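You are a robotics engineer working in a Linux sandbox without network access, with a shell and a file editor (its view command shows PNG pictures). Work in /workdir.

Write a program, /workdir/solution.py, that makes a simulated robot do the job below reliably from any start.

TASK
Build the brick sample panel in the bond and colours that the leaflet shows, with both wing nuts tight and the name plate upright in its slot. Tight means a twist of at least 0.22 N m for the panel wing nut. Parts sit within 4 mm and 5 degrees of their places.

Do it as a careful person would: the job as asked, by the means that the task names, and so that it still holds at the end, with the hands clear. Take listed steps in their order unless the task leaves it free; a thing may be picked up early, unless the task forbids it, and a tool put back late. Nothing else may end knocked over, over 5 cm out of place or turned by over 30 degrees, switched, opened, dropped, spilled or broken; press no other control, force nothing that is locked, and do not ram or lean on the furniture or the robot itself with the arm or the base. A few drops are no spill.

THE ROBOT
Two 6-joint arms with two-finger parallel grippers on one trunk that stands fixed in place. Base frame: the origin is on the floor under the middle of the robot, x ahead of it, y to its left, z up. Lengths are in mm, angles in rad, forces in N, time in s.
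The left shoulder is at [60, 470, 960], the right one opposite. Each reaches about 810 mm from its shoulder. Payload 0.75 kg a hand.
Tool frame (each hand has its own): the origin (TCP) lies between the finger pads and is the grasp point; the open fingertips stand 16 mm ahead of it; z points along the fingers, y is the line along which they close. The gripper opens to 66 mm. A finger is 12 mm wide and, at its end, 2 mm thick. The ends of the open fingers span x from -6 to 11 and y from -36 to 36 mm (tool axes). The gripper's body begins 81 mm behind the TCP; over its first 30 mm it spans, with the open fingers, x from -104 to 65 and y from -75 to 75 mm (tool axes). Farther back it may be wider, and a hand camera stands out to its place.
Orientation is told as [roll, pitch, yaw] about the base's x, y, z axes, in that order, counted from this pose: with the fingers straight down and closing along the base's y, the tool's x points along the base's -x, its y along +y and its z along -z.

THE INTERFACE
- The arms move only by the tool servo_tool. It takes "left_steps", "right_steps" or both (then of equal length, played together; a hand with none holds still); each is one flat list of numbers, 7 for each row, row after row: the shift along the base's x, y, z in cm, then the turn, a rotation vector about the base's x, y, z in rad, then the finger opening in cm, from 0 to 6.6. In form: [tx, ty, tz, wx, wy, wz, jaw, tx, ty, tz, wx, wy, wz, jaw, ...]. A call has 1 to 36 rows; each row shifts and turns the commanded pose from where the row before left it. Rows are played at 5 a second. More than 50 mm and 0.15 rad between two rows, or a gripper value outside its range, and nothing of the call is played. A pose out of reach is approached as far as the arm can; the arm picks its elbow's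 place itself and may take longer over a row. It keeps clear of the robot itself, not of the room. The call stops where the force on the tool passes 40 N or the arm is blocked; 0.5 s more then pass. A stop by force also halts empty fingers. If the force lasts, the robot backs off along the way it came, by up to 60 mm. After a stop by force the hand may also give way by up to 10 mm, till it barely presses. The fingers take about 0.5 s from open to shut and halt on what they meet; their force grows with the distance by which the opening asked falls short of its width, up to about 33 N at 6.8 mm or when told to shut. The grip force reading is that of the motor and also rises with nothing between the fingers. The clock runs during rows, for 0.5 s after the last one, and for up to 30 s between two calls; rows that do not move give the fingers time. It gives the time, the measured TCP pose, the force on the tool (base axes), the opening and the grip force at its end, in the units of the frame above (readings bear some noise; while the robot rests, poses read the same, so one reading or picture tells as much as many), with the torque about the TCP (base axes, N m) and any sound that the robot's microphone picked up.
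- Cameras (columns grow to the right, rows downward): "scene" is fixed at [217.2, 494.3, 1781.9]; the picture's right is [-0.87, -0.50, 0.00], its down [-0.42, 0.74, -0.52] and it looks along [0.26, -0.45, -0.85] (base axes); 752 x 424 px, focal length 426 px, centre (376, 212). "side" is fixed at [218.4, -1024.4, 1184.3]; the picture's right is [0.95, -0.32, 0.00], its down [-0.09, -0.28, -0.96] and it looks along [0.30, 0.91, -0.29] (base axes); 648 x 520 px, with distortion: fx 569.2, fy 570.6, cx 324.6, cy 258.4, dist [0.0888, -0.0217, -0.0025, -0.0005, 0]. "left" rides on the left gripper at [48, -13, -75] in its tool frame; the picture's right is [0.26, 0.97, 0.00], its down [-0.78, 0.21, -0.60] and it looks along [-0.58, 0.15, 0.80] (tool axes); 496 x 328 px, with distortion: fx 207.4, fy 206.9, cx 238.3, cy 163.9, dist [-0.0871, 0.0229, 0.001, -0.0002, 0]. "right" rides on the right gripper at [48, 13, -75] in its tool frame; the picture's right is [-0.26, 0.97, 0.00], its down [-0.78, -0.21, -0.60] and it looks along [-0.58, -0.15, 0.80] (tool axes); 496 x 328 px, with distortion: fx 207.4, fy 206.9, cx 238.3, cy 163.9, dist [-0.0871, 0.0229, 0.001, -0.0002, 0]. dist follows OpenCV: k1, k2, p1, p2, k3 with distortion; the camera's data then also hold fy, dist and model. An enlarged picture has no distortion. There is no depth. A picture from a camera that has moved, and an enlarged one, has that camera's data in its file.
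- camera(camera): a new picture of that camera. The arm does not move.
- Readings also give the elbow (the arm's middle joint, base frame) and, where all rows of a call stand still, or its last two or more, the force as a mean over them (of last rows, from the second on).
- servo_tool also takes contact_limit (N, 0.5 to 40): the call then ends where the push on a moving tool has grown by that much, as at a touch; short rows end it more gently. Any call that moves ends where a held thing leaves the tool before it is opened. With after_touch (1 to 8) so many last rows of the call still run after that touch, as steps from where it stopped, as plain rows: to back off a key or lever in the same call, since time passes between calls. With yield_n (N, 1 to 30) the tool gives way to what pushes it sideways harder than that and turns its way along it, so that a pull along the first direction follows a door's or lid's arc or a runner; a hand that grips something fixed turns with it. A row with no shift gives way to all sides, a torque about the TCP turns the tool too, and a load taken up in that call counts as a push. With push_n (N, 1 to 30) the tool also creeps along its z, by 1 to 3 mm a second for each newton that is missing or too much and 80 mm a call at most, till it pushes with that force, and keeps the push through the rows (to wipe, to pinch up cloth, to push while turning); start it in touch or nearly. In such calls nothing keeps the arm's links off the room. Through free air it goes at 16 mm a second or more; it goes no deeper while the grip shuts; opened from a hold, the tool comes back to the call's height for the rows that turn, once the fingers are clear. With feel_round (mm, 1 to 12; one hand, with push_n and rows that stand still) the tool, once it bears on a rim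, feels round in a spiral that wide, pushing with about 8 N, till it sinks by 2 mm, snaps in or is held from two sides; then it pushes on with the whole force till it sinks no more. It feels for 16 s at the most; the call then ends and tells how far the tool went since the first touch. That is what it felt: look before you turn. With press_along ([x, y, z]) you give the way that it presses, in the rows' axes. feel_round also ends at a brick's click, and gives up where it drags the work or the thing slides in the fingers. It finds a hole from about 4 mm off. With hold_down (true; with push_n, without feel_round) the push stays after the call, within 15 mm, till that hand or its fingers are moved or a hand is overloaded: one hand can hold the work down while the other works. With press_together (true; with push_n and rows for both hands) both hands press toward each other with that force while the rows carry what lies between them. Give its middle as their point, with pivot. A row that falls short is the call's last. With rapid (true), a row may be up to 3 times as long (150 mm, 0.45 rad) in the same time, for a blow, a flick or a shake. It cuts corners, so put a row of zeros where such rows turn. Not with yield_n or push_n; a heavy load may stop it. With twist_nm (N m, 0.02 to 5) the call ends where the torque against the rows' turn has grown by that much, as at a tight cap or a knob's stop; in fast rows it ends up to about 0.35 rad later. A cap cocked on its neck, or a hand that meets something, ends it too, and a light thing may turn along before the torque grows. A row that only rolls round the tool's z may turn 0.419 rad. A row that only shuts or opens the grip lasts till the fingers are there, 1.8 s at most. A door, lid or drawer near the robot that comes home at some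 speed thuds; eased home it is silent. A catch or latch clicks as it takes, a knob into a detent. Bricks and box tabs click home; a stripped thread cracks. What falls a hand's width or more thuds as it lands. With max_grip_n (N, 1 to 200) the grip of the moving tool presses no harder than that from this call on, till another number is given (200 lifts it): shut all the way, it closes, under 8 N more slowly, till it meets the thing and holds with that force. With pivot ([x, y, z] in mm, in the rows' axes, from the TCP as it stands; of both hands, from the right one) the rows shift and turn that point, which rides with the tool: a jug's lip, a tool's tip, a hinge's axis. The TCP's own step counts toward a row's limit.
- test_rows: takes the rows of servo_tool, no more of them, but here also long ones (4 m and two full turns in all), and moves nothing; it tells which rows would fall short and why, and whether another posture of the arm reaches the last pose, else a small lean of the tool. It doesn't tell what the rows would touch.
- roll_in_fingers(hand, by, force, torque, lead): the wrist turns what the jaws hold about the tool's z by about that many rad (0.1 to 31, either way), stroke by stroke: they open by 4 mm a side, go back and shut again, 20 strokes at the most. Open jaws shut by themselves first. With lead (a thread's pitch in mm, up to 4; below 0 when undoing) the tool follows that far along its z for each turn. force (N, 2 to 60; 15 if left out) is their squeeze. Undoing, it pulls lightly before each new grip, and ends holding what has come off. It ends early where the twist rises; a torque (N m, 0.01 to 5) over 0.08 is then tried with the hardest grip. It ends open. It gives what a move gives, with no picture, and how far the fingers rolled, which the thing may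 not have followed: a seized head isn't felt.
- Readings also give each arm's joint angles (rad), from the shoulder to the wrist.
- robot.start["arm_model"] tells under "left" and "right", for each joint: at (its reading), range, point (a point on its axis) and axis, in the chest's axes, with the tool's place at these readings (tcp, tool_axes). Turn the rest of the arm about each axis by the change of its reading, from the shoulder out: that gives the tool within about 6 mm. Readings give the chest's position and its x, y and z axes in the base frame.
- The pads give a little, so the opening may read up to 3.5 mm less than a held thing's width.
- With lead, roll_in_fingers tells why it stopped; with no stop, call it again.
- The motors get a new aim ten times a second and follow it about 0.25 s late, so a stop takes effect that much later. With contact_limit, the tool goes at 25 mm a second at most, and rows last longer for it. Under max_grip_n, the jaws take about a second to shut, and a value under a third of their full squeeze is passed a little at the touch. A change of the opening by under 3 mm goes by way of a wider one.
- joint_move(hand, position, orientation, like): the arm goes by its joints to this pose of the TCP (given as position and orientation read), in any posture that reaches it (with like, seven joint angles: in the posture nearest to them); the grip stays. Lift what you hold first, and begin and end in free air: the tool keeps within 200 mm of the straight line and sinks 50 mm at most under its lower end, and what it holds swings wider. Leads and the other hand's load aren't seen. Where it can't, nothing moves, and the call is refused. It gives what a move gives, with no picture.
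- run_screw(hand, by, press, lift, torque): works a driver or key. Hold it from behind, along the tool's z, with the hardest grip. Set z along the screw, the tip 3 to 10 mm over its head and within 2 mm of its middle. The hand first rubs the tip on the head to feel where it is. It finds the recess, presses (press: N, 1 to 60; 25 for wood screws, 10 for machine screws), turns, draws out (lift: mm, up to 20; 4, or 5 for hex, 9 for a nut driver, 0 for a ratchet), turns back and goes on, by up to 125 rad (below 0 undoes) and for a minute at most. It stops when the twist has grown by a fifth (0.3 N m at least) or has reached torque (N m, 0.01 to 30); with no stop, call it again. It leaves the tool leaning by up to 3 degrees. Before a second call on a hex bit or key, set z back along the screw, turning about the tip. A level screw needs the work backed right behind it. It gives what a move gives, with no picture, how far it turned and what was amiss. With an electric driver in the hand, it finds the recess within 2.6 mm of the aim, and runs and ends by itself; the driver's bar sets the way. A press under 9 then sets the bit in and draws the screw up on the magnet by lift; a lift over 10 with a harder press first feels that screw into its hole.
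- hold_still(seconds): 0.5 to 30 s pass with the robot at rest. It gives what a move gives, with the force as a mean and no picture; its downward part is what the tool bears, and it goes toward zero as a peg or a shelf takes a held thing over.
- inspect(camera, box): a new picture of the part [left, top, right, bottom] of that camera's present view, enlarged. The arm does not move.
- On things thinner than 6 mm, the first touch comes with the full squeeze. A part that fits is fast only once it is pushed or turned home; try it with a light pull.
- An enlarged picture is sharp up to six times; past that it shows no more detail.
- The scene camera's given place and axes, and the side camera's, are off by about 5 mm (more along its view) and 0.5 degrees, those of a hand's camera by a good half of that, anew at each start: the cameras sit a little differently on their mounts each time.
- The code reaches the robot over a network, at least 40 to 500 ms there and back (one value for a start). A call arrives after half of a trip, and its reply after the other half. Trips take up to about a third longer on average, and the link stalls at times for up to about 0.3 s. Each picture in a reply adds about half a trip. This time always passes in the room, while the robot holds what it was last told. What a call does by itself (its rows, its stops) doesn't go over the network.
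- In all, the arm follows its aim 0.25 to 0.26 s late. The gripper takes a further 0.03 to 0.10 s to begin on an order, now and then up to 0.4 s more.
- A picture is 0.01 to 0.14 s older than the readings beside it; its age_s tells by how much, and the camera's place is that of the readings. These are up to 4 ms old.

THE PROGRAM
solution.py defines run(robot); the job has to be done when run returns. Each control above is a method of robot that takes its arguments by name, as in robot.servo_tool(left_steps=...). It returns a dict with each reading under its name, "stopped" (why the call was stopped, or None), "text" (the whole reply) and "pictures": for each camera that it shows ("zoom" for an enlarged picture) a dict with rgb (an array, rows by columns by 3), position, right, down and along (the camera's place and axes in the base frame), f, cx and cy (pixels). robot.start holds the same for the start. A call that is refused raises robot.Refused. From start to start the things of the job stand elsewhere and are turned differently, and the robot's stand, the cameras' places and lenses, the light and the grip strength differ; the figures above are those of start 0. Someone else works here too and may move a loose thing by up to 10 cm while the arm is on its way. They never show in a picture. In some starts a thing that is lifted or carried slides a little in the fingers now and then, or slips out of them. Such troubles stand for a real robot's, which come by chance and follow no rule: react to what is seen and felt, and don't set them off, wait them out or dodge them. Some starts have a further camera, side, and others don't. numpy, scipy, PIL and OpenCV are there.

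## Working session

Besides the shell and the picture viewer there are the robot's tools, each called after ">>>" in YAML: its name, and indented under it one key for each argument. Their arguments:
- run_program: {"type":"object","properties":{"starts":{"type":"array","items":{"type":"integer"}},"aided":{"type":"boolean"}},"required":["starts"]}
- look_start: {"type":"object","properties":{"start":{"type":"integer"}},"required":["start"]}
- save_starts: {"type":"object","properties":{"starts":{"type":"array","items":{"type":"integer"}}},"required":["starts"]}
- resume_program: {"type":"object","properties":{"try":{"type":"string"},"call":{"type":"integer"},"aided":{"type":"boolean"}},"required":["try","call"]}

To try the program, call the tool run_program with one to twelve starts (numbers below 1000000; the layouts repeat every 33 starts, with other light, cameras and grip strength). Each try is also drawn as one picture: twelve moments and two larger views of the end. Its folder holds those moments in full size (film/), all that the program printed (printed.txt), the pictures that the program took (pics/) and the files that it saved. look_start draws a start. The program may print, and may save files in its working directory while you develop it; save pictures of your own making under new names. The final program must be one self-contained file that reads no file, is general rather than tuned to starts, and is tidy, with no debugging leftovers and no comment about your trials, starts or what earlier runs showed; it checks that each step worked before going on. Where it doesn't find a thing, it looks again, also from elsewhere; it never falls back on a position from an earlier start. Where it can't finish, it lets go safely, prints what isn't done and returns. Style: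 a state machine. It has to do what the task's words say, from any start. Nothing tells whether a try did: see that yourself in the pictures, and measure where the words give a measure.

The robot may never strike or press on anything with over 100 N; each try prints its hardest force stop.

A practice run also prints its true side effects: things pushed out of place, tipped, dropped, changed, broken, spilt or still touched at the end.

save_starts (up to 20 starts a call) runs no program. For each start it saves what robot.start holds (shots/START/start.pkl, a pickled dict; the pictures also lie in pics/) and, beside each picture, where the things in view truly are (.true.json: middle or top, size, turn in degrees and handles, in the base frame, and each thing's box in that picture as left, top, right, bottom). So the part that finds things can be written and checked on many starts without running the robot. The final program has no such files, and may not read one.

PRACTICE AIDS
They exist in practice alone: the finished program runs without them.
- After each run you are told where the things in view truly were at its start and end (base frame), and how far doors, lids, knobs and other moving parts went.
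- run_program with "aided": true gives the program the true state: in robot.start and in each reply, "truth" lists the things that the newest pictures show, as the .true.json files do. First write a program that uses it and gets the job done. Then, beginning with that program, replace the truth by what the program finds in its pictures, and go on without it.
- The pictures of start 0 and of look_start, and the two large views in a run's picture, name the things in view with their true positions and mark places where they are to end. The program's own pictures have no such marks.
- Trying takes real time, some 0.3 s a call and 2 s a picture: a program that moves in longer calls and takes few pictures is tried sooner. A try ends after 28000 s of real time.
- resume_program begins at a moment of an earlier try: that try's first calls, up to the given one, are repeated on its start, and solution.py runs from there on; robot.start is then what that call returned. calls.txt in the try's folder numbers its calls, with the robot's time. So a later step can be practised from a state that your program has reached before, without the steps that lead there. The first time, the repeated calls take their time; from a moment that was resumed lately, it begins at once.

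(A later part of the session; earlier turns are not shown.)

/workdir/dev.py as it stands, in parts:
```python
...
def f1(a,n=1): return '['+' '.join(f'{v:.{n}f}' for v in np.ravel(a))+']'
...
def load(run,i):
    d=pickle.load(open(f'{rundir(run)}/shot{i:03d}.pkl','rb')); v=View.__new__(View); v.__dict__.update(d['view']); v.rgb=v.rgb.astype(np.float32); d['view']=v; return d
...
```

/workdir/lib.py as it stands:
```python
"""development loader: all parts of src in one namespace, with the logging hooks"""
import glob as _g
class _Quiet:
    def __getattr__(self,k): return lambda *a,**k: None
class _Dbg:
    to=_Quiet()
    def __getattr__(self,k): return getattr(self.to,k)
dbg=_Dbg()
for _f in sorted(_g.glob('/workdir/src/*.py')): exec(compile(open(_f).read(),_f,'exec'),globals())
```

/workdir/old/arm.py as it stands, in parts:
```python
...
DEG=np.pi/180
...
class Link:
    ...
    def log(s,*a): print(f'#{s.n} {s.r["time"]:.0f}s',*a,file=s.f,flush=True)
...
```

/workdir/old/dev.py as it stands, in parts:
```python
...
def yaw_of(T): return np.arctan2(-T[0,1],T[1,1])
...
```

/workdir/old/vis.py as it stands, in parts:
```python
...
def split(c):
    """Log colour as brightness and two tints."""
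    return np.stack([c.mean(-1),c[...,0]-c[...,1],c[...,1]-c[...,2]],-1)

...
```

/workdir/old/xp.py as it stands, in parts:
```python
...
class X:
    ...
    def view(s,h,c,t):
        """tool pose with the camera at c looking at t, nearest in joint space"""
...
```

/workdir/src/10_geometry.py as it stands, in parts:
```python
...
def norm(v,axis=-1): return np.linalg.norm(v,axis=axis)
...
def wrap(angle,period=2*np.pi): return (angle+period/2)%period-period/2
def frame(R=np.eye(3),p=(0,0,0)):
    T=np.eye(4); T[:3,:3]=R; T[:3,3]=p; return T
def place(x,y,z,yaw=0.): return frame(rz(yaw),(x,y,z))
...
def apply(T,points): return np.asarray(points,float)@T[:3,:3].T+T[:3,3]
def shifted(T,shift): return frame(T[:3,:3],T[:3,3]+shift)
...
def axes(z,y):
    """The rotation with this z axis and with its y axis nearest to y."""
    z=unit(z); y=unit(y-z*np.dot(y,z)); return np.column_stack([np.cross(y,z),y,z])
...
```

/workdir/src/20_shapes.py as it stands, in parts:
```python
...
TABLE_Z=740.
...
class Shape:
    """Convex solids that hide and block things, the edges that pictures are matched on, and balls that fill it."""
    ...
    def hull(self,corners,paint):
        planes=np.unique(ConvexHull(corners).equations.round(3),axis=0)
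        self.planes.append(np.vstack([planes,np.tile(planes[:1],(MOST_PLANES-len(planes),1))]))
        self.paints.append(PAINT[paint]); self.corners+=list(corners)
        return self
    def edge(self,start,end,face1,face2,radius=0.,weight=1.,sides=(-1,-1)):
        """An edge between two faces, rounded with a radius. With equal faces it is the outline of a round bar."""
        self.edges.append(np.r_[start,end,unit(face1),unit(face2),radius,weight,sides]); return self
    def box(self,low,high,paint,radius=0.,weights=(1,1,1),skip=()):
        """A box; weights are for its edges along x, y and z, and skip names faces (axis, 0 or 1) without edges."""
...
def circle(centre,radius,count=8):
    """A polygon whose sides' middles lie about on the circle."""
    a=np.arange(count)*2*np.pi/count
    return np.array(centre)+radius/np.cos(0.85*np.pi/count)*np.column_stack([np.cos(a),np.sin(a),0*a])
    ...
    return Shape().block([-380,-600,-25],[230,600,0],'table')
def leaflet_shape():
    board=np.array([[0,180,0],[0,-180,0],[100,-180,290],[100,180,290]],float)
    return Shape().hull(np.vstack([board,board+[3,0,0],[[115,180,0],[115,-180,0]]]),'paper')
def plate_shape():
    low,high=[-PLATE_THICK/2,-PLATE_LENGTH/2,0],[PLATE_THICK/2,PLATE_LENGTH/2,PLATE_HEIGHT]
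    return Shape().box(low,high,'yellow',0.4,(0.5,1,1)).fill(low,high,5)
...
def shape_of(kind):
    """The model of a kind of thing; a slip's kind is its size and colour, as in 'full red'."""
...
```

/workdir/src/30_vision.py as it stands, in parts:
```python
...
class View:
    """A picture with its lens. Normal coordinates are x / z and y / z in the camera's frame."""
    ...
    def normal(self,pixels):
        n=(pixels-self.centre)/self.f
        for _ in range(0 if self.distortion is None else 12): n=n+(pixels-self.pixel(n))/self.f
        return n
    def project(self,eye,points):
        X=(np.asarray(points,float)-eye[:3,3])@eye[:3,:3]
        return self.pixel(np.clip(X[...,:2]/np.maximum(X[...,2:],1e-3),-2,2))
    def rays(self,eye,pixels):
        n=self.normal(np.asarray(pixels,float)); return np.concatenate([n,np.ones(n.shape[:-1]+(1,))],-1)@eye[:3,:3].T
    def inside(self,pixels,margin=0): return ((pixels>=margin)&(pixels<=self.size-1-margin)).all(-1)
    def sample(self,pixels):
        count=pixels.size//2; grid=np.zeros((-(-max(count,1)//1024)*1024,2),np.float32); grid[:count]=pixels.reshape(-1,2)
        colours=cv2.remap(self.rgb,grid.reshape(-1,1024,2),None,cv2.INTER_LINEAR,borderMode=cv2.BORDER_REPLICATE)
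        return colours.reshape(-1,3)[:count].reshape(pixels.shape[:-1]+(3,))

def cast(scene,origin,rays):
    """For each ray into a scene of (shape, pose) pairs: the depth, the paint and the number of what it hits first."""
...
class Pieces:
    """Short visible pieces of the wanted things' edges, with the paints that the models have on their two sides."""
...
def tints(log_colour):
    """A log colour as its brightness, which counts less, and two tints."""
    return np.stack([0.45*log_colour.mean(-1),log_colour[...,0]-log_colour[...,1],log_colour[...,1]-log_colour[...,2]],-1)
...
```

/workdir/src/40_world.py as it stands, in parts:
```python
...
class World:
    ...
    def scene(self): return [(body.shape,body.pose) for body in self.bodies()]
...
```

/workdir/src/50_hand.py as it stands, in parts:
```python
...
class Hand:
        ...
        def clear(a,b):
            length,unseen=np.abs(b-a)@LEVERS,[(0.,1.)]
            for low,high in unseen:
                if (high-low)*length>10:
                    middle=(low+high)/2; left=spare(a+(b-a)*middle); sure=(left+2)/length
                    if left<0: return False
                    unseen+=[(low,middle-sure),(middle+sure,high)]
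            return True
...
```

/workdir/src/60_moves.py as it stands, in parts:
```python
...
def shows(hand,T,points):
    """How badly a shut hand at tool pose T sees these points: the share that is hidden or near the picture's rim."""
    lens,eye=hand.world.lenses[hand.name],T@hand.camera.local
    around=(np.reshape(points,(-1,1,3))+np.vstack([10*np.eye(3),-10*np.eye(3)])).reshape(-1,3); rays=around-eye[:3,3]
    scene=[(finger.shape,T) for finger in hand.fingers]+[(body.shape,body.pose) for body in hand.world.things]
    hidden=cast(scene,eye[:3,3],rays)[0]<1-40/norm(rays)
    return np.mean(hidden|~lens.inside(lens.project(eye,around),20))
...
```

View /workdir/v/a.png

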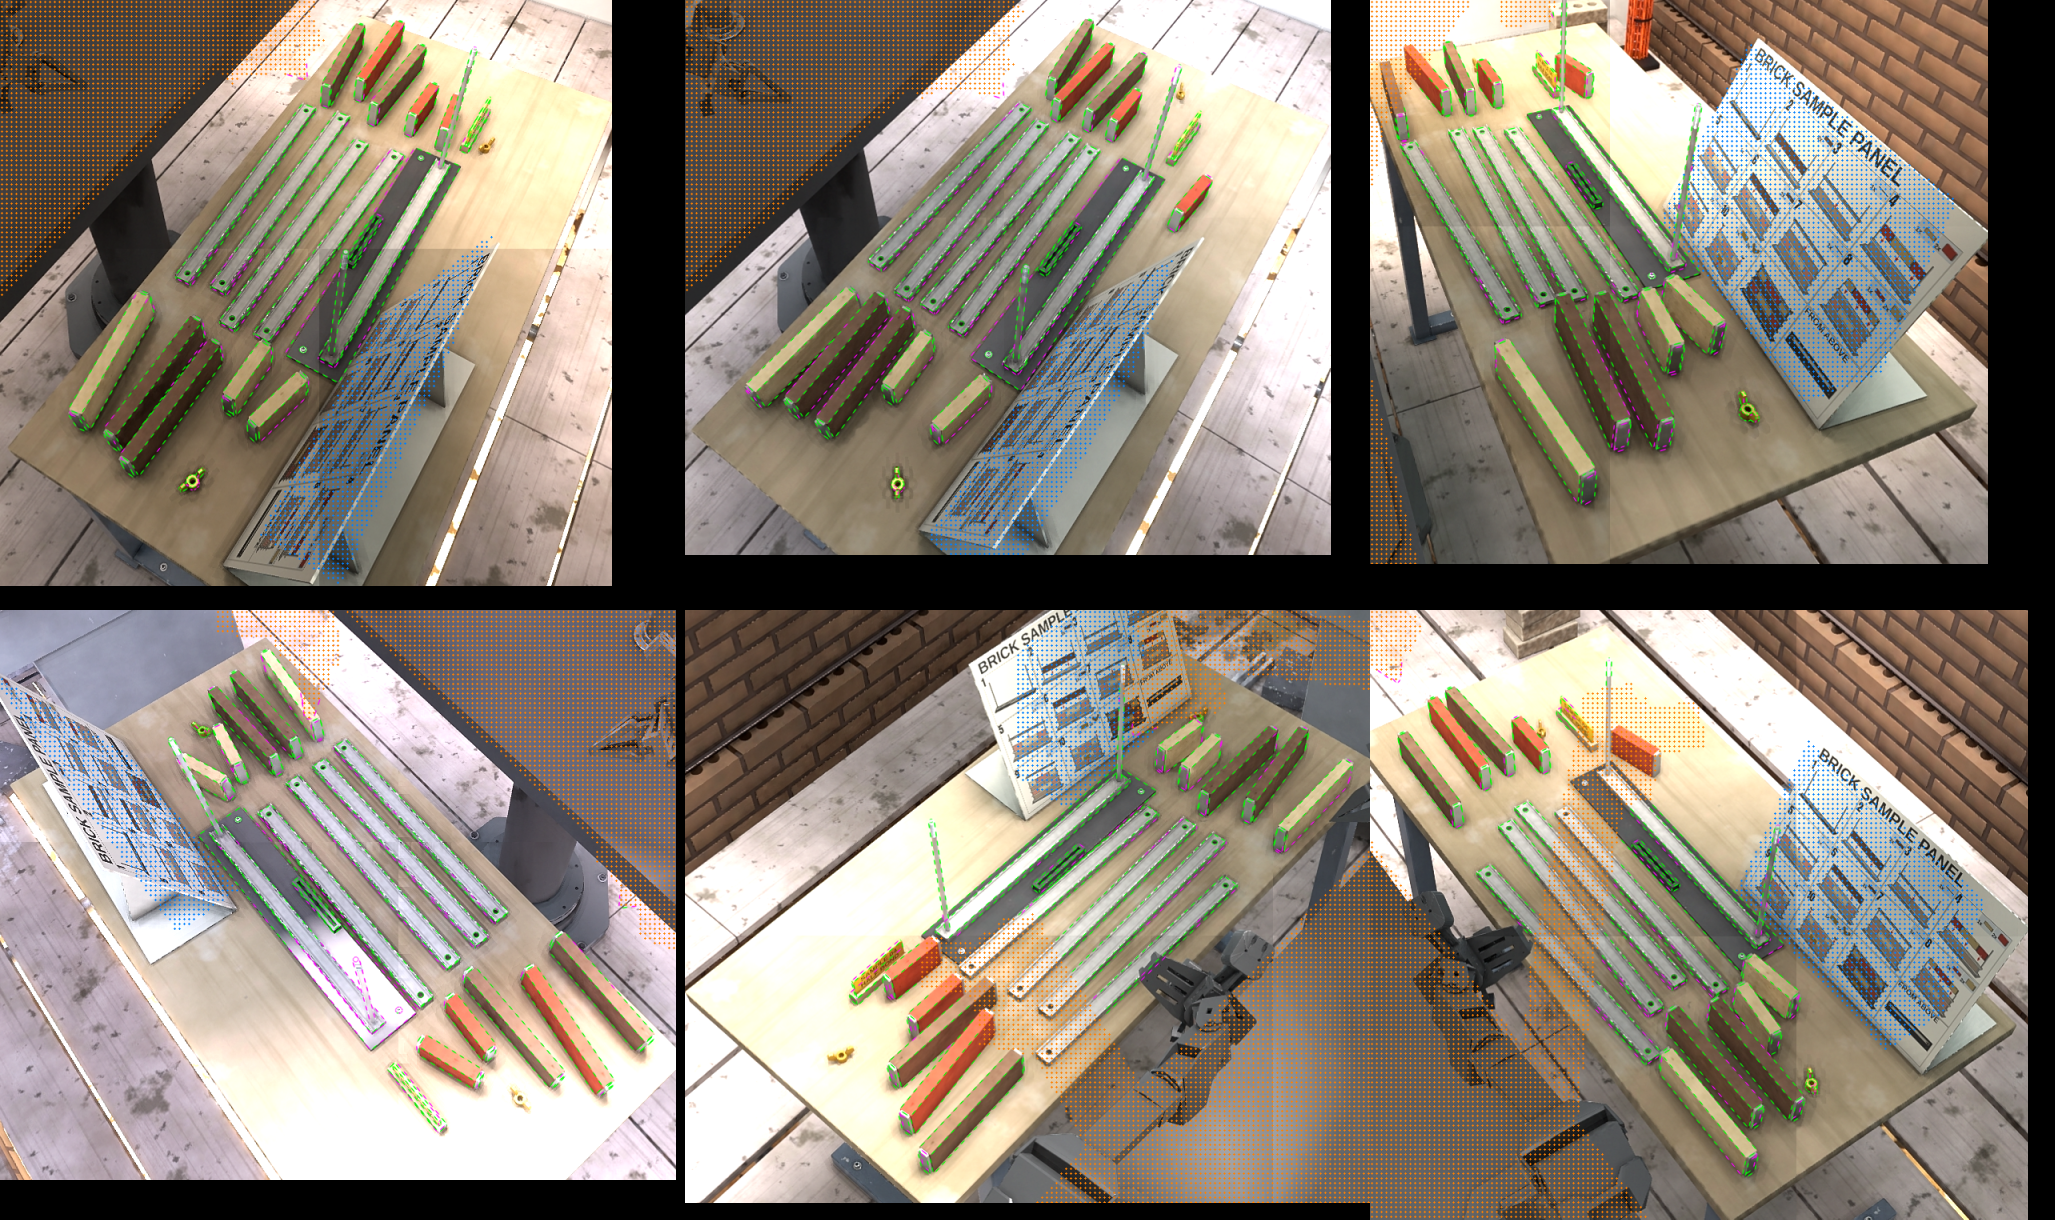

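```bash
cd /workdir; cat > t5.py <<'E'
from dev import *
def ray(n,px,org):
    e=pickle.load(open(f'runs/042_start{n}/shot008.pkl','rb')); v=load(f'042_start{n}',2)['view']; return e['eye'][:3,3],v.rays(e['eye'],(np.array(px)-org)/0.8)
def on(n,px,org,z=740):
    o,r=ray(n,px,org); return o+r*(z-o[2])/r[2]
print(11,on(11,(1822,428),(1370,0)),on(11,(1665,222),(1370,0)),on(11,(1927,395),(1370,0)),[on(11,(1757,40),(1370,0),z) for z in (1000,1020,1040)])
print(8,on(8,(921,530),(685,0)),on(8,(1178,356),(685,0)),[(on(8,(1203,240),(685,0),z),on(8,(995,548),(685,0),z)) for z in (1000,1020,1040)])
print(5,on(5,(225,567),(0,0)),on(5,(476,362),(0,0)),[(on(5,(498,246),(0,0),z),on(5,(311,582),(0,0),z)) for z in (1000,1020,1040)])
print(14,on(14,(236,912),(0,610)),on(14,(152,963),(0,610)),[on(14,(128,893),(0,610),z) for z in (1000,1020,1040)])
print(9,on(9,(1029,820),(685,610)),on(9,(964,773),(685,610)),on(9,(1192,706),(685,610)),[on(9,(969,662),(685,610),z) for z in (1000,1020,1040)])
print(6,on(6,(1914,1070),(1370,610)),on(6,(1995,1022),(1370,610)),[(on(6,(1824,742),(1370,610),z),on(6,(2028,925),(1370,610),z)) for z in (1000,1020,1040)])
E
python3 t5.py
```

```text
11 [ 652.33 -516.09  740.  ] [ 658.84 -129.51  740.  ] [ 801.8  -525.89  740.  ] [array([ 809.98,  -73.1 , 1000.  ]), array([ 784.05, -103.93, 1020.  ]), array([ 758.11, -134.76, 1040.  ])]
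8 [ 644.47 -476.96  740.  ] [814.2  -66.87 740.  ] [(array([ 773.14,  -51.19, 1000.  ]), array([ 755.41, -479.71, 1000.  ])), (array([ 774.22,  -66.66, 1020.  ]), array([ 757.  , -482.76, 1020.  ])), (array([ 775.3 ,  -82.12, 1040.  ]), array([ 758.6 , -485.81, 1040.  ]))]
5 [ 638.47 -533.11  740.  ] [ 808.93 -115.67  740.  ] [(array([ 768.81, -106.2 , 1000.  ]), array([ 748.48, -534.9 , 1000.  ])), (array([ 768.99, -122.07, 1020.  ]), array([ 749.27, -538.04, 1020.  ])), (array([ 769.17, -137.94, 1040.  ]), array([ 750.05, -541.18, 1040.  ]))]
14 [677.92 -88.73 740.  ] [ 826.55 -100.64  740.  ] [array([ 780.81,  -61.73, 1000.  ]), array([ 779.72,  -48.57, 1020.  ]), array([ 778.64,  -35.41, 1040.  ])]
9 [684.56 -60.22 740.  ] [842.72 -64.49 740.  ] [ 644.73 -456.22  740.  ] [array([ 821.37,  -82.07, 1000.  ]), array([ 805.07,  -67.45, 1020.  ]), array([ 788.77,  -52.82, 1040.  ])]
6 [ 666.52 -528.23  740.  ] [ 824.49 -536.54  740.  ] [(array([ 796.5 , -116.32, 1000.  ]), array([ 799.94, -528.83, 1000.  ])), (array([ 781.22, -129.61, 1020.  ]), array([ 784.61, -535.89, 1020.  ])), (array([ 765.95, -142.9 , 1040.  ]), array([ 769.29, -542.95, 1040.  ]))]
```

```bash
cd /workdir; python3 - <<'E'
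p='src/20_shapes.py'; s=open(p).read()
a=s.index("def leaflet_shape"); b=s.index("def plate_shape")
s=s[:a]+'''def leaflet_shape(half=202,lean=105,high=293,deep=155):
    """The leaflet's stand, with the origin in the middle of the board's lower edge."""
    board=np.array([[0,half,0],[0,-half,0],[lean,-half,high],[lean,half,high]],float); front=[-high,0,lean]
    shape=Shape().hull(np.vstack([board,board+3*EX]),'paper').box([0,-half,0],[deep,half,2],'paper',0,(0.5,0.5,0),[(2,0),(0,0)])
    for start,end,side in zip(board,np.roll(board,-1,0),(-EZ,-EY,board[2]-board[1],EY)):
        shape.edge(start,end,front,side).edge(start+3*EX,end+3*EX,-np.array(front),side,0,0.2)
    return shape
'''+s[b:]
open(p,'w').write(s)
E
cat > src/35_search.py <<'E'
# Searching a picture for a thing that rests somewhere on the table
GRID,TILE,LEVEL=2.5,130,3.
class Search:
    """Tries models at all points of a grid between the corners low and high, by the picture's edges as they lie on level planes."""
    def __init__(self,view,eye,low,high):
        self.view,self.eye,self.low=view,eye,np.array(low,float); self.count=((np.array(high)-low)/GRID).astype(int)
        self.edges,self.evidence=functools.cache(self.edges),functools.cache(self.evidence)
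    def edges(self,level):
        """The merit and the direction of the edges on one plane, and where the picture covers it."""
        x,y=np.mgrid[-40:self.count[0]+40:0.5,-40:self.count[1]+40:0.5]*GRID+self.low[:,None,None]
        pixels=self.view.project(self.eye,np.dstack([x,y,np.full_like(x,level*LEVEL)]))
        shades=cv2.GaussianBlur(tints(np.log(self.view.sample(pixels)+10))*np.float32([2.2,1.3,1.3]),(0,0),0.9)
        gx,gy=np.gradient(shades,axis=(0,1)); tensor=((gx+1j*gy)[::2,::2]**2).sum(-1); strength=np.abs(tensor)
        return strength/(strength+0.03**2),np.angle(tensor),self.view.inside(pixels[::2,::2],2)
    def evidence(self,level,direction):
        merit,angle,covered=self.edges(level)
        return np.pad((merit*np.maximum(0,np.cos(angle-direction*np.pi/12))**4-0.2)*covered,100).astype(np.float32)
    def template(self,shape,pose):
        """The visible edge pieces of a model: their planes, doubled directions, offsets in grid steps and weights."""
        sight=pose[:3,3]-self.eye[:3,3]; eye=frame(axes(sight,EX+0.1*EY),self.eye[:3,3]); lens=blank_view(round(norm(sight)/1.3,-1))
        pieces=Pieces(lens,eye,[(shape,pose)],[0],16); level=np.rint(pieces.points[:,2]/LEVEL)
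        rays=[np.column_stack([pieces.middle+k*pieces.half,np.ones(len(pieces))])@eye[:3,:3].T for k in (-1,1)]
        a,b=(eye[:2,3]+ray[:,:2]/ray[:,2:]*(level[:,None]*LEVEL-eye[2,3]) for ray in rays)
        direction=np.rint(np.arctan2(*(b-a).T)*-24/np.pi)%24
        return np.column_stack([level,direction,np.rint(((a+b)/2-pose[:2,3])/GRID)]).astype(int).tolist(),pieces.weight
    def candidates(self,shape,poses,count):
        """The count best places of a model that may rest in these poses, each given as at the base frame's origin."""
        best,which=np.full(self.count,-np.inf,np.float32),np.zeros(self.count,int)
        spans=[np.linspace(0,n,-(-n//TILE)+1).astype(int) for n in self.count]
        for (x0,x1),(y0,y1) in itertools.product(*(zip(ends,ends[1:]) for ends in spans)):
            for number,pose in enumerate(poses):
                score=np.zeros((x1-x0,y1-y0),np.float32)
                for (level,direction,dx,dy),weight in zip(*self.template(shape,self.placed(pose,(x0+x1)/2,(y0+y1)/2))):
                    cv2.scaleAdd(self.evidence(level,direction)[x0+dx+140:x1+dx+140,y0+dy+140:y1+dy+140],weight,score,score)
                which[x0:x1,y0:y1][score>best[x0:x1,y0:y1]]=number; best[x0:x1,y0:y1]=np.maximum(score,best[x0:x1,y0:y1])
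        peaks=np.argwhere(best==cv2.dilate(best,np.ones((7,7)))); peaks=peaks[np.argsort(-best[tuple(peaks.T)])[:count]]
        return [self.placed(poses[which[x,y]],x,y) for x,y in peaks]
    def placed(self,pose,x,y): return shifted(pose,np.r_[self.low+np.array([x,y])*GRID,0])

@functools.lru_cache(4)
def blank_view(f): return View(dict(rgb=np.zeros((600,600,1)),f=f,cx=300,cy=300,along=EZ,down=EY,position=np.zeros(3)))
def resting_poses(kind,most=np.pi/2):
    """A thing upright on the table, turned by up to most either way."""
    shape=shape_of(kind); count=int(2*most*shape.high[1]/4.5)+1
    return [place(0,0,TABLE_Z,yaw) for yaw in np.linspace(-most,most,count,endpoint=False)]
E
cat > t5.py <<'E'
from dev import *
import sys
for n in map(int,sys.argv[1:]):
    e=pickle.load(open(f'runs/042_start{n}/shot008.pkl','rb')); v=load(f'042_start{n}/'[:-1],2)['view'] if n!=1 else None
    d=pickle.load(open(f'runs/042_start{n}/shot002.pkl','rb')); v=View.__new__(View); v.__dict__.update(d['view']); v.rgb=v.rgb.astype(np.float32)
    S=Search(v,e['eye'],(320,-570),(820,520)); out=[]
    for kind,fam,most in (('base','base',0.5),('leaflet','leaflet',0.5),('rail','rail',np.pi/2),('full buff','full',np.pi/2),('half buff','half',np.pi/2),('holder','holder',np.pi/2),('plate','plate',np.pi/2),('nut','nut',np.pi/2)):
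        t=time.time(); C=S.candidates(shape_of(kind),[shifted(T,5*EZ*(kind=='plate')) for T in resting_poses(kind,most)],400); ranks=[]
        for k,T in e['scene']:
            if k.split()[0]==fam: ranks.append(next((i for i,c in enumerate(C) if norm(c[:2,3]-T[:2,3])<6 and abs(wrap(yaw_of(c)-yaw_of(T),np.pi))*shape_of(k).high[1]<7),-1))
        out.append(f'{fam}{ranks} {time.time()-t:.1f}s')
        if kind=='leaflet': out.append(f1(C[0][:2,3],0)+f'{yaw_of(C[0])/DEG:.0f}')
    print(n,*out,flush=True)
E
export OMP_NUM_THREADS=1; python3 --version; (python3 t5.py 1 4 5 6 8 > v/o1 2>&1 & python3 t5.py 9 11 12 14 17 > v/o2 2>&1; wait); cat v/o1 v/o2
```

```text
Python 3.13.15
1 base[0] 23.8s leaflet[-1] 9.5s [712 -315]-2 rail[3, 0, 1, 2] 5.8s full[1, 14, 4, 0, 2, 3] 2.5s half[17, 1, 11, 0] 0.9s holder[198] 1.1s plate[8] 1.0s nut[0] 0.9s
9 base[0] 16.0s leaflet[-1] 13.2s [675 -252]-3 rail[3, 1, 2, 0] 6.1s full[6, 2, 3, 0, 7, 1] 2.3s half[9, 7, 2, 0] 1.1s holder[27] 1.0s plate[0] 1.1s nut[25] 0.9s
11 base[0] 63.8s leaflet[-1] 6.9s [655 -315]-3 rail[2, 1, 5, 0] 5.2s full[4, 0, 3, 5, 1, 2] 2.1s half[0, 1, 7, 3] 0.8s holder[17] 0.9s plate[0] 0.8s nut[0] 0.7s
12 base[0] 19.4s leaflet[-1] 7.4s [680 -282]1 rail[0, 1, 7, 5] 5.5s full[71, -1, 0, 3, 1, 4] 2.1s half[8, 2, 9, -1] 0.9s holder[23] 0.9s plate[6] 0.8s nut[0] 0.6s
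14 base[0] 18.6s leaflet[-1] 9.4s [668 -295]-3 rail[-1, 0, 5, 1] 6.1s full[1, 10, 0, 4, 16, 2] 2.0s half[6, 0, 1, 43] 0.9s holder[42] 0.9s plate[6] 0.8s nut[0] 0.5sbash:  6834 Killed                     python3 t5.py 9 11 12 14 17 > v/o2 2>&1
```

```bash
cd /workdir; python3 - <<'E'
p='src/35_search.py'; s=open(p).read()
s=s.replace("2.5,130,3.","2.5,130,4.").replace("functools.cache(self.evidence)","functools.lru_cache(100)(self.evidence)")
s=s.replace('''        direction=np.rint(np.arctan2(*(b-a).T)*-24/np.pi)%24
        return np.column_stack([level,direction,np.rint(((a+b)/2-pose[:2,3])/GRID)]).astype(int).tolist(),pieces.weight''','''        direction=np.rint(np.arctan2(*(b-a).T)*-24/np.pi)%24; edges=shape.edges[pieces.edge]
        used=(pieces.points[:,2]<TABLE_Z+60)|(edges[:,2]==edges[:,5])
        return np.column_stack([level,direction,np.rint(((a+b)/2-pose[:2,3])/GRID)])[used].astype(int).tolist(),pieces.weight[used]''')
s=s.replace('''[(shape,pose)],[0],16)''','''[(shape,pose)],[0],16+shape.high[1]/20)''')
s+='''def tint_of(view,eye,scene,number):
    """The two tints of the pixels that show a thing's main paint and are not blown out: their medians and their spread."""
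    shape,T=scene[number]; points=apply(T,np.random.default_rng(0).uniform(shape.low,shape.high,(400,3)))
    pixels=view.project(eye,points); _,paint,owner=cast(scene,eye[:3,3],points-eye[:3,3])
    colours=view.sample(pixels[(owner==number%len(scene))&(paint==shape.paints[0])&view.inside(pixels)]); clear=colours.max(1,initial=0)<250
    if len(colours)<10: return np.full(2,np.nan),np.nan
    seen=tints(np.log((colours[clear] if clear.sum()>15 else colours)+10))[:,1:]
    return np.median(seen,0),np.percentile(norm(seen-np.median(seen,0)),80)
'''
open(p,'w').write(s)
E
cat > t5.py <<'E'
from dev import *
import sys,collections
for n in (1,4,5,6,8,9,11,12,14,17):
    e=pickle.load(open(f'runs/042_start{n}/shot008.pkl','rb'))
    d=pickle.load(open(f'runs/042_start{n}/shot002.pkl','rb')); v=View.__new__(View); v.__dict__.update(d['view']); v.rgb=v.rgb.astype(np.float32)
    things=[(k,T) for k,T in e['scene'] if k.split()[0] not in('finger','gripper','limb')]; scene=[(shape_of(k),T) for k,T in things]; out=collections.defaultdict(list)
    for i,(k,T) in enumerate(things):
        if k in('platform','leaflet'): continue
        m,s=tint_of(v,e['eye'],scene,i); out[k.split()[-1]].append(f'{m[0]:.2f},{m[1]:.2f}~{s:.2f}')
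    print(n,*[f'{k}: '+' '.join(o[:2 if k=="rail" else 9]) for k,o in out.items()],sep=' | ')
E
python3 t5.py
```

```text
1 | base: 0.02,0.05~0.04 | table: 0.10,0.20~0.16 | rail: 0.02,0.07~0.04 0.03,0.08~0.04 | brown: 0.27,0.28~0.03 0.19,0.19~0.03 0.30,0.29~0.05 0.19,0.18~0.03 | buff: 0.07,0.24~0.02 0.10,0.26~0.03 0.09,0.26~0.03 | red: 0.83,0.39~0.10 0.83,0.39~0.11 0.88,0.40~0.09 | nut: 0.19,0.75~0.24 | holder: 0.16,0.31~0.08 | plate: 0.30,1.02~0.31
4 | base: 0.01,-0.01~0.03 | table: 0.09,0.17~0.14 | buff: 0.09,0.23~0.02 0.10,0.24~0.04 0.10,0.24~0.04 | rail: 0.00,0.01~0.01 0.00,0.01~0.01 | brown: 0.25,0.19~0.03 0.22,0.18~0.02 0.25,0.20~0.05 0.23,0.18~0.02 | red: 0.73,0.27~0.06 0.75,0.28~0.11 0.82,0.34~0.09 | nut: 0.19,0.65~0.22 | holder: 0.14,0.24~0.11 | plate: 0.22,0.82~0.20
5 | base: 0.06,0.04~0.04 | table: 0.14,0.21~0.14 | rail: 0.05,0.06~0.02 0.05,0.06~0.02 | brown: 0.31,0.25~0.10 0.28,0.24~0.05 0.32,0.26~0.06 0.28,0.25~0.05 | buff: 0.15,0.28~0.03 0.15,0.30~0.05 0.15,0.30~0.06 | red: 0.80,0.34~0.12 0.78,0.32~0.13 0.71,0.30~0.19 | nut: 0.25,0.63~0.29 | holder: 0.16,0.26~0.07 | plate: 0.18,0.54~0.16
6 | base: 0.01,0.00~0.04 | table: 0.10,0.18~0.13 | rail: 0.00,0.03~0.02 0.01,0.03~0.02 | brown: 0.26,0.22~0.04 0.25,0.24~0.06 0.26,0.22~0.04 0.33,0.25~0.10 | buff: 0.12,0.25~0.03 0.14,0.27~0.05 0.14,0.29~0.05 | red: 0.79,0.31~0.10 0.80,0.32~0.10 0.81,0.33~0.09 | nut: 0.20,0.65~0.26 | holder: 0.16,0.27~0.07 | plate: 0.25,0.95~0.24
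8 | base: 0.00,-0.02~0.03 | table: 0.09,0.14~0.14 | rail: 0.00,0.00~0.02 0.00,0.01~0.02 | brown: 0.26,0.17~0.11 0.25,0.20~0.04 0.24,0.21~0.05 0.27,0.19~0.06 | buff: 0.14,0.26~0.05 0.12,0.25~0.04 0.12,0.26~0.04 | red: 0.76,0.28~0.10 0.74,0.24~0.07 0.73,0.24~0.06 | nut: 0.19,0.61~0.30 | holder: 0.11,0.19~0.05 | plate: 0.15,0.64~0.24
9 | base: 0.01,0.00~0.02 | table: 0.08,0.17~0.13 | buff: 0.11,0.24~0.03 0.13,0.26~0.04 0.15,0.30~0.07 | rail: 0.01,0.03~0.02 0.01,0.03~0.02 | brown: 0.26,0.22~0.04 0.23,0.21~0.04 0.24,0.21~0.04 0.40,0.25~0.16 | red: 0.78,0.31~0.12 0.81,0.31~0.14 0.90,0.36~0.25 | nut: 0.23,0.78~0.29 | holder: 0.17,0.26~0.12 | plate: 0.34,0.93~0.28
11 | base: 0.05,0.06~0.05 | table: 0.11,0.21~0.15 | brown: 0.29,0.26~0.04 0.24,0.23~0.04 0.25,0.22~0.03 0.30,0.27~0.08 | buff: 0.11,0.27~0.03 0.15,0.28~0.04 0.16,0.31~0.06 | rail: 0.02,0.07~0.04 0.04,0.07~0.04 | red: 0.82,0.37~0.09 0.83,0.37~0.11 0.86,0.42~0.19 | nut: 0.23,0.72~0.23 | holder: 0.19,0.31~0.06 | plate: 0.25,0.96~0.21
12 | base: 0.06,0.04~0.05 | table: 0.16,0.21~0.12 | rail: 0.05,0.06~0.02 0.05,0.06~0.01 | brown: 0.29,0.25~0.04 0.28,0.22~0.03 0.35,0.28~0.05 0.28,0.23~0.04 | buff: 0.15,0.28~0.02 0.17,0.27~0.03 0.17,0.26~0.02 | red: 0.82,0.34~0.07 0.84,0.35~0.10 0.80,0.36~0.11 | nut: 0.24,0.66~0.18 | holder: 0.24,0.33~0.11 | plate: 0.29,0.90~0.20
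14 | base: 0.03,-0.11~0.05 | table: 0.09,0.08~0.14 | brown: 0.29,0.13~0.06 0.24,0.09~0.03 0.25,0.09~0.03 0.26,0.12~0.03 | rail: 0.00,-0.07~0.02 0.00,-0.07~0.02 | buff: 0.11,0.13~0.03 0.12,0.13~0.02 0.14,0.15~0.06 | red: 0.77,0.20~0.08 0.76,0.18~0.09 0.76,0.21~0.12 | nut: 0.27,0.63~0.24 | holder: 0.13,0.15~0.07 | plate: 0.10,0.39~0.10
17 | base: -0.03,0.02~0.04 | table: 0.08,0.21~0.13 | rail: -0.01,0.06~0.02 -0.01,0.06~0.03 | brown: 0.29,0.32~0.04 0.23,0.24~0.04 0.23,0.24~0.04 0.34,0.32~0.07 | buff: 0.11,0.29~0.05 0.13,0.30~0.06 0.11,0.30~0.05 | red: 0.80,0.40~0.08 0.80,0.40~0.09 0.74,0.35~0.11 | nut: 0.22,0.82~0.28 | holder: 0.17,0.33~0.05 | plate: 0.24,1.04~0.25
```

```bash
cd /workdir; python3 - <<'E'
p='src/35_search.py'; s=open(p).read()
s=s[:s.index("def tint_of")]+'''def shade_of(view,eye,scene,number):
    """How a thing's main paint differs from the table round it, in brightness and tints; None if too little of either shows."""
    shape,T=scene[number]; random=np.random.default_rng(0); shades=[]
    own=apply(T,random.uniform(shape.low,shape.high,(400,3))); around=np.r_[T[:2,3],TABLE_Z]+random.normal(0,(70,110,0),(400,3))
    for points,wanted in ((own,shape.paints[0]),(around,PAINT['table'])):
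        pixels=view.project(eye,points); _,paint,owner=cast(scene,eye[:3,3],points-eye[:3,3])
        colours=view.sample(pixels[(paint==wanted)&view.inside(pixels)&((owner==number%len(scene))|(points is around))])
        if len(colours)<12: return None
        seen=tints(np.log(colours+10)); clear=colours.max(1)<250
        shades.append(np.r_[np.median(seen[:,0]),np.median(seen[clear if clear.sum()>12 else ...,1:],0)])
    return shades[0]-shades[1]
'''
open(p,'w').write(s)
E
cat > t5.py <<'E'
from dev import *
import sys,collections
out=collections.defaultdict(list)
def ld(n,i):
    d=pickle.load(open(f'runs/042_start{n}/shot{i:03d}.pkl','rb')); v=View.__new__(View); v.__dict__.update(d['view']); v.rgb=v.rgb.astype(np.float32); d['view']=v; return d
for n in (1,4,5,6,8,9,11,12,14,17):
  for i in (2,9,10,11,12,13,21,22,23,24):
    d=ld(n,i); e=ld(n,8) if i==2 else d; v=d['view']
    things=[(k,T) for k,T in e['scene'] if i!=2 or k.split()[0] not in('finger','gripper','limb')]; scene=[(shape_of(k),T) for k,T in things]
    for j,(k,T) in enumerate(things):
        if k.split()[0] in('platform','leaflet','finger','gripper','limb','table') or T[2,3]>746: continue
        s=shade_of(v,e['eye'],scene,j)
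        if s is not None: out[k.split()[-1]].append(np.r_[s,n,i])
im=np.full((800,1500,3),255,np.uint8); col=dict(brown=(40,70,140),red=(0,0,255),buff=(0,170,0),rail=(128,128,128),base=(0,0,0),nut=(0,180,220),plate=(255,0,255),holder=(255,128,0))
for k,o in out.items():
    o=np.array(o); print(k,len(o),*[f1(np.percentile(o[:,j],[0,3,50,97,100]),2) for j in range(3)])
    for r in o:
        cv2.circle(im,(int(200+r[1]*600),int(520-r[2]*500)),3 if r[4]!=2 else 5,col[k],-1 if r[4]!=2 else 1); cv2.circle(im,(int(950+r[1]*600),int(300-r[0]*500)),3 if r[4]!=2 else 5,col[k],-1 if r[4]!=2 else 1)
cv2.imwrite('v/a.png',im)
E
python3 t5.py
```

```text
base 41 [-0.49 -0.47 -0.31 -0.13 -0.06] [-0.10 -0.10 -0.08 -0.05 -0.04] [-0.21 -0.20 -0.18 -0.15 -0.14]
rail 136 [-0.12 0.03 0.11 0.14 0.17] [-0.12 -0.11 -0.09 -0.08 -0.07] [-0.18 -0.17 -0.15 -0.13 -0.12]
brown 149 [-0.46 -0.43 -0.13 -0.04 -0.01] [0.08 0.10 0.14 0.24 0.29] [-0.00 -0.00 0.02 0.07 0.09]
buff 105 [-0.13 -0.06 0.05 0.19 0.23] [-0.01 -0.00 0.03 0.06 0.07] [-0.01 0.04 0.08 0.11 0.13]
red 99 [-0.51 -0.49 -0.38 -0.06 -0.00] [0.57 0.58 0.69 0.79 0.83] [0.07 0.08 0.13 0.20 0.23]
nut 28 [-0.25 -0.23 -0.15 -0.01 0.02] [0.02 0.06 0.12 0.17 0.17] [0.04 0.22 0.48 0.71 0.73]
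holder 36 [-0.30 -0.28 -0.16 -0.09 -0.05] [0.01 0.02 0.06 0.13 0.15] [0.03 0.05 0.08 0.12 0.18]
plate 35 [-0.50 -0.50 -0.30 -0.17 -0.03] [-0.02 0.05 0.15 0.31 0.44] [0.29 0.34 0.78 0.99 1.01]
```

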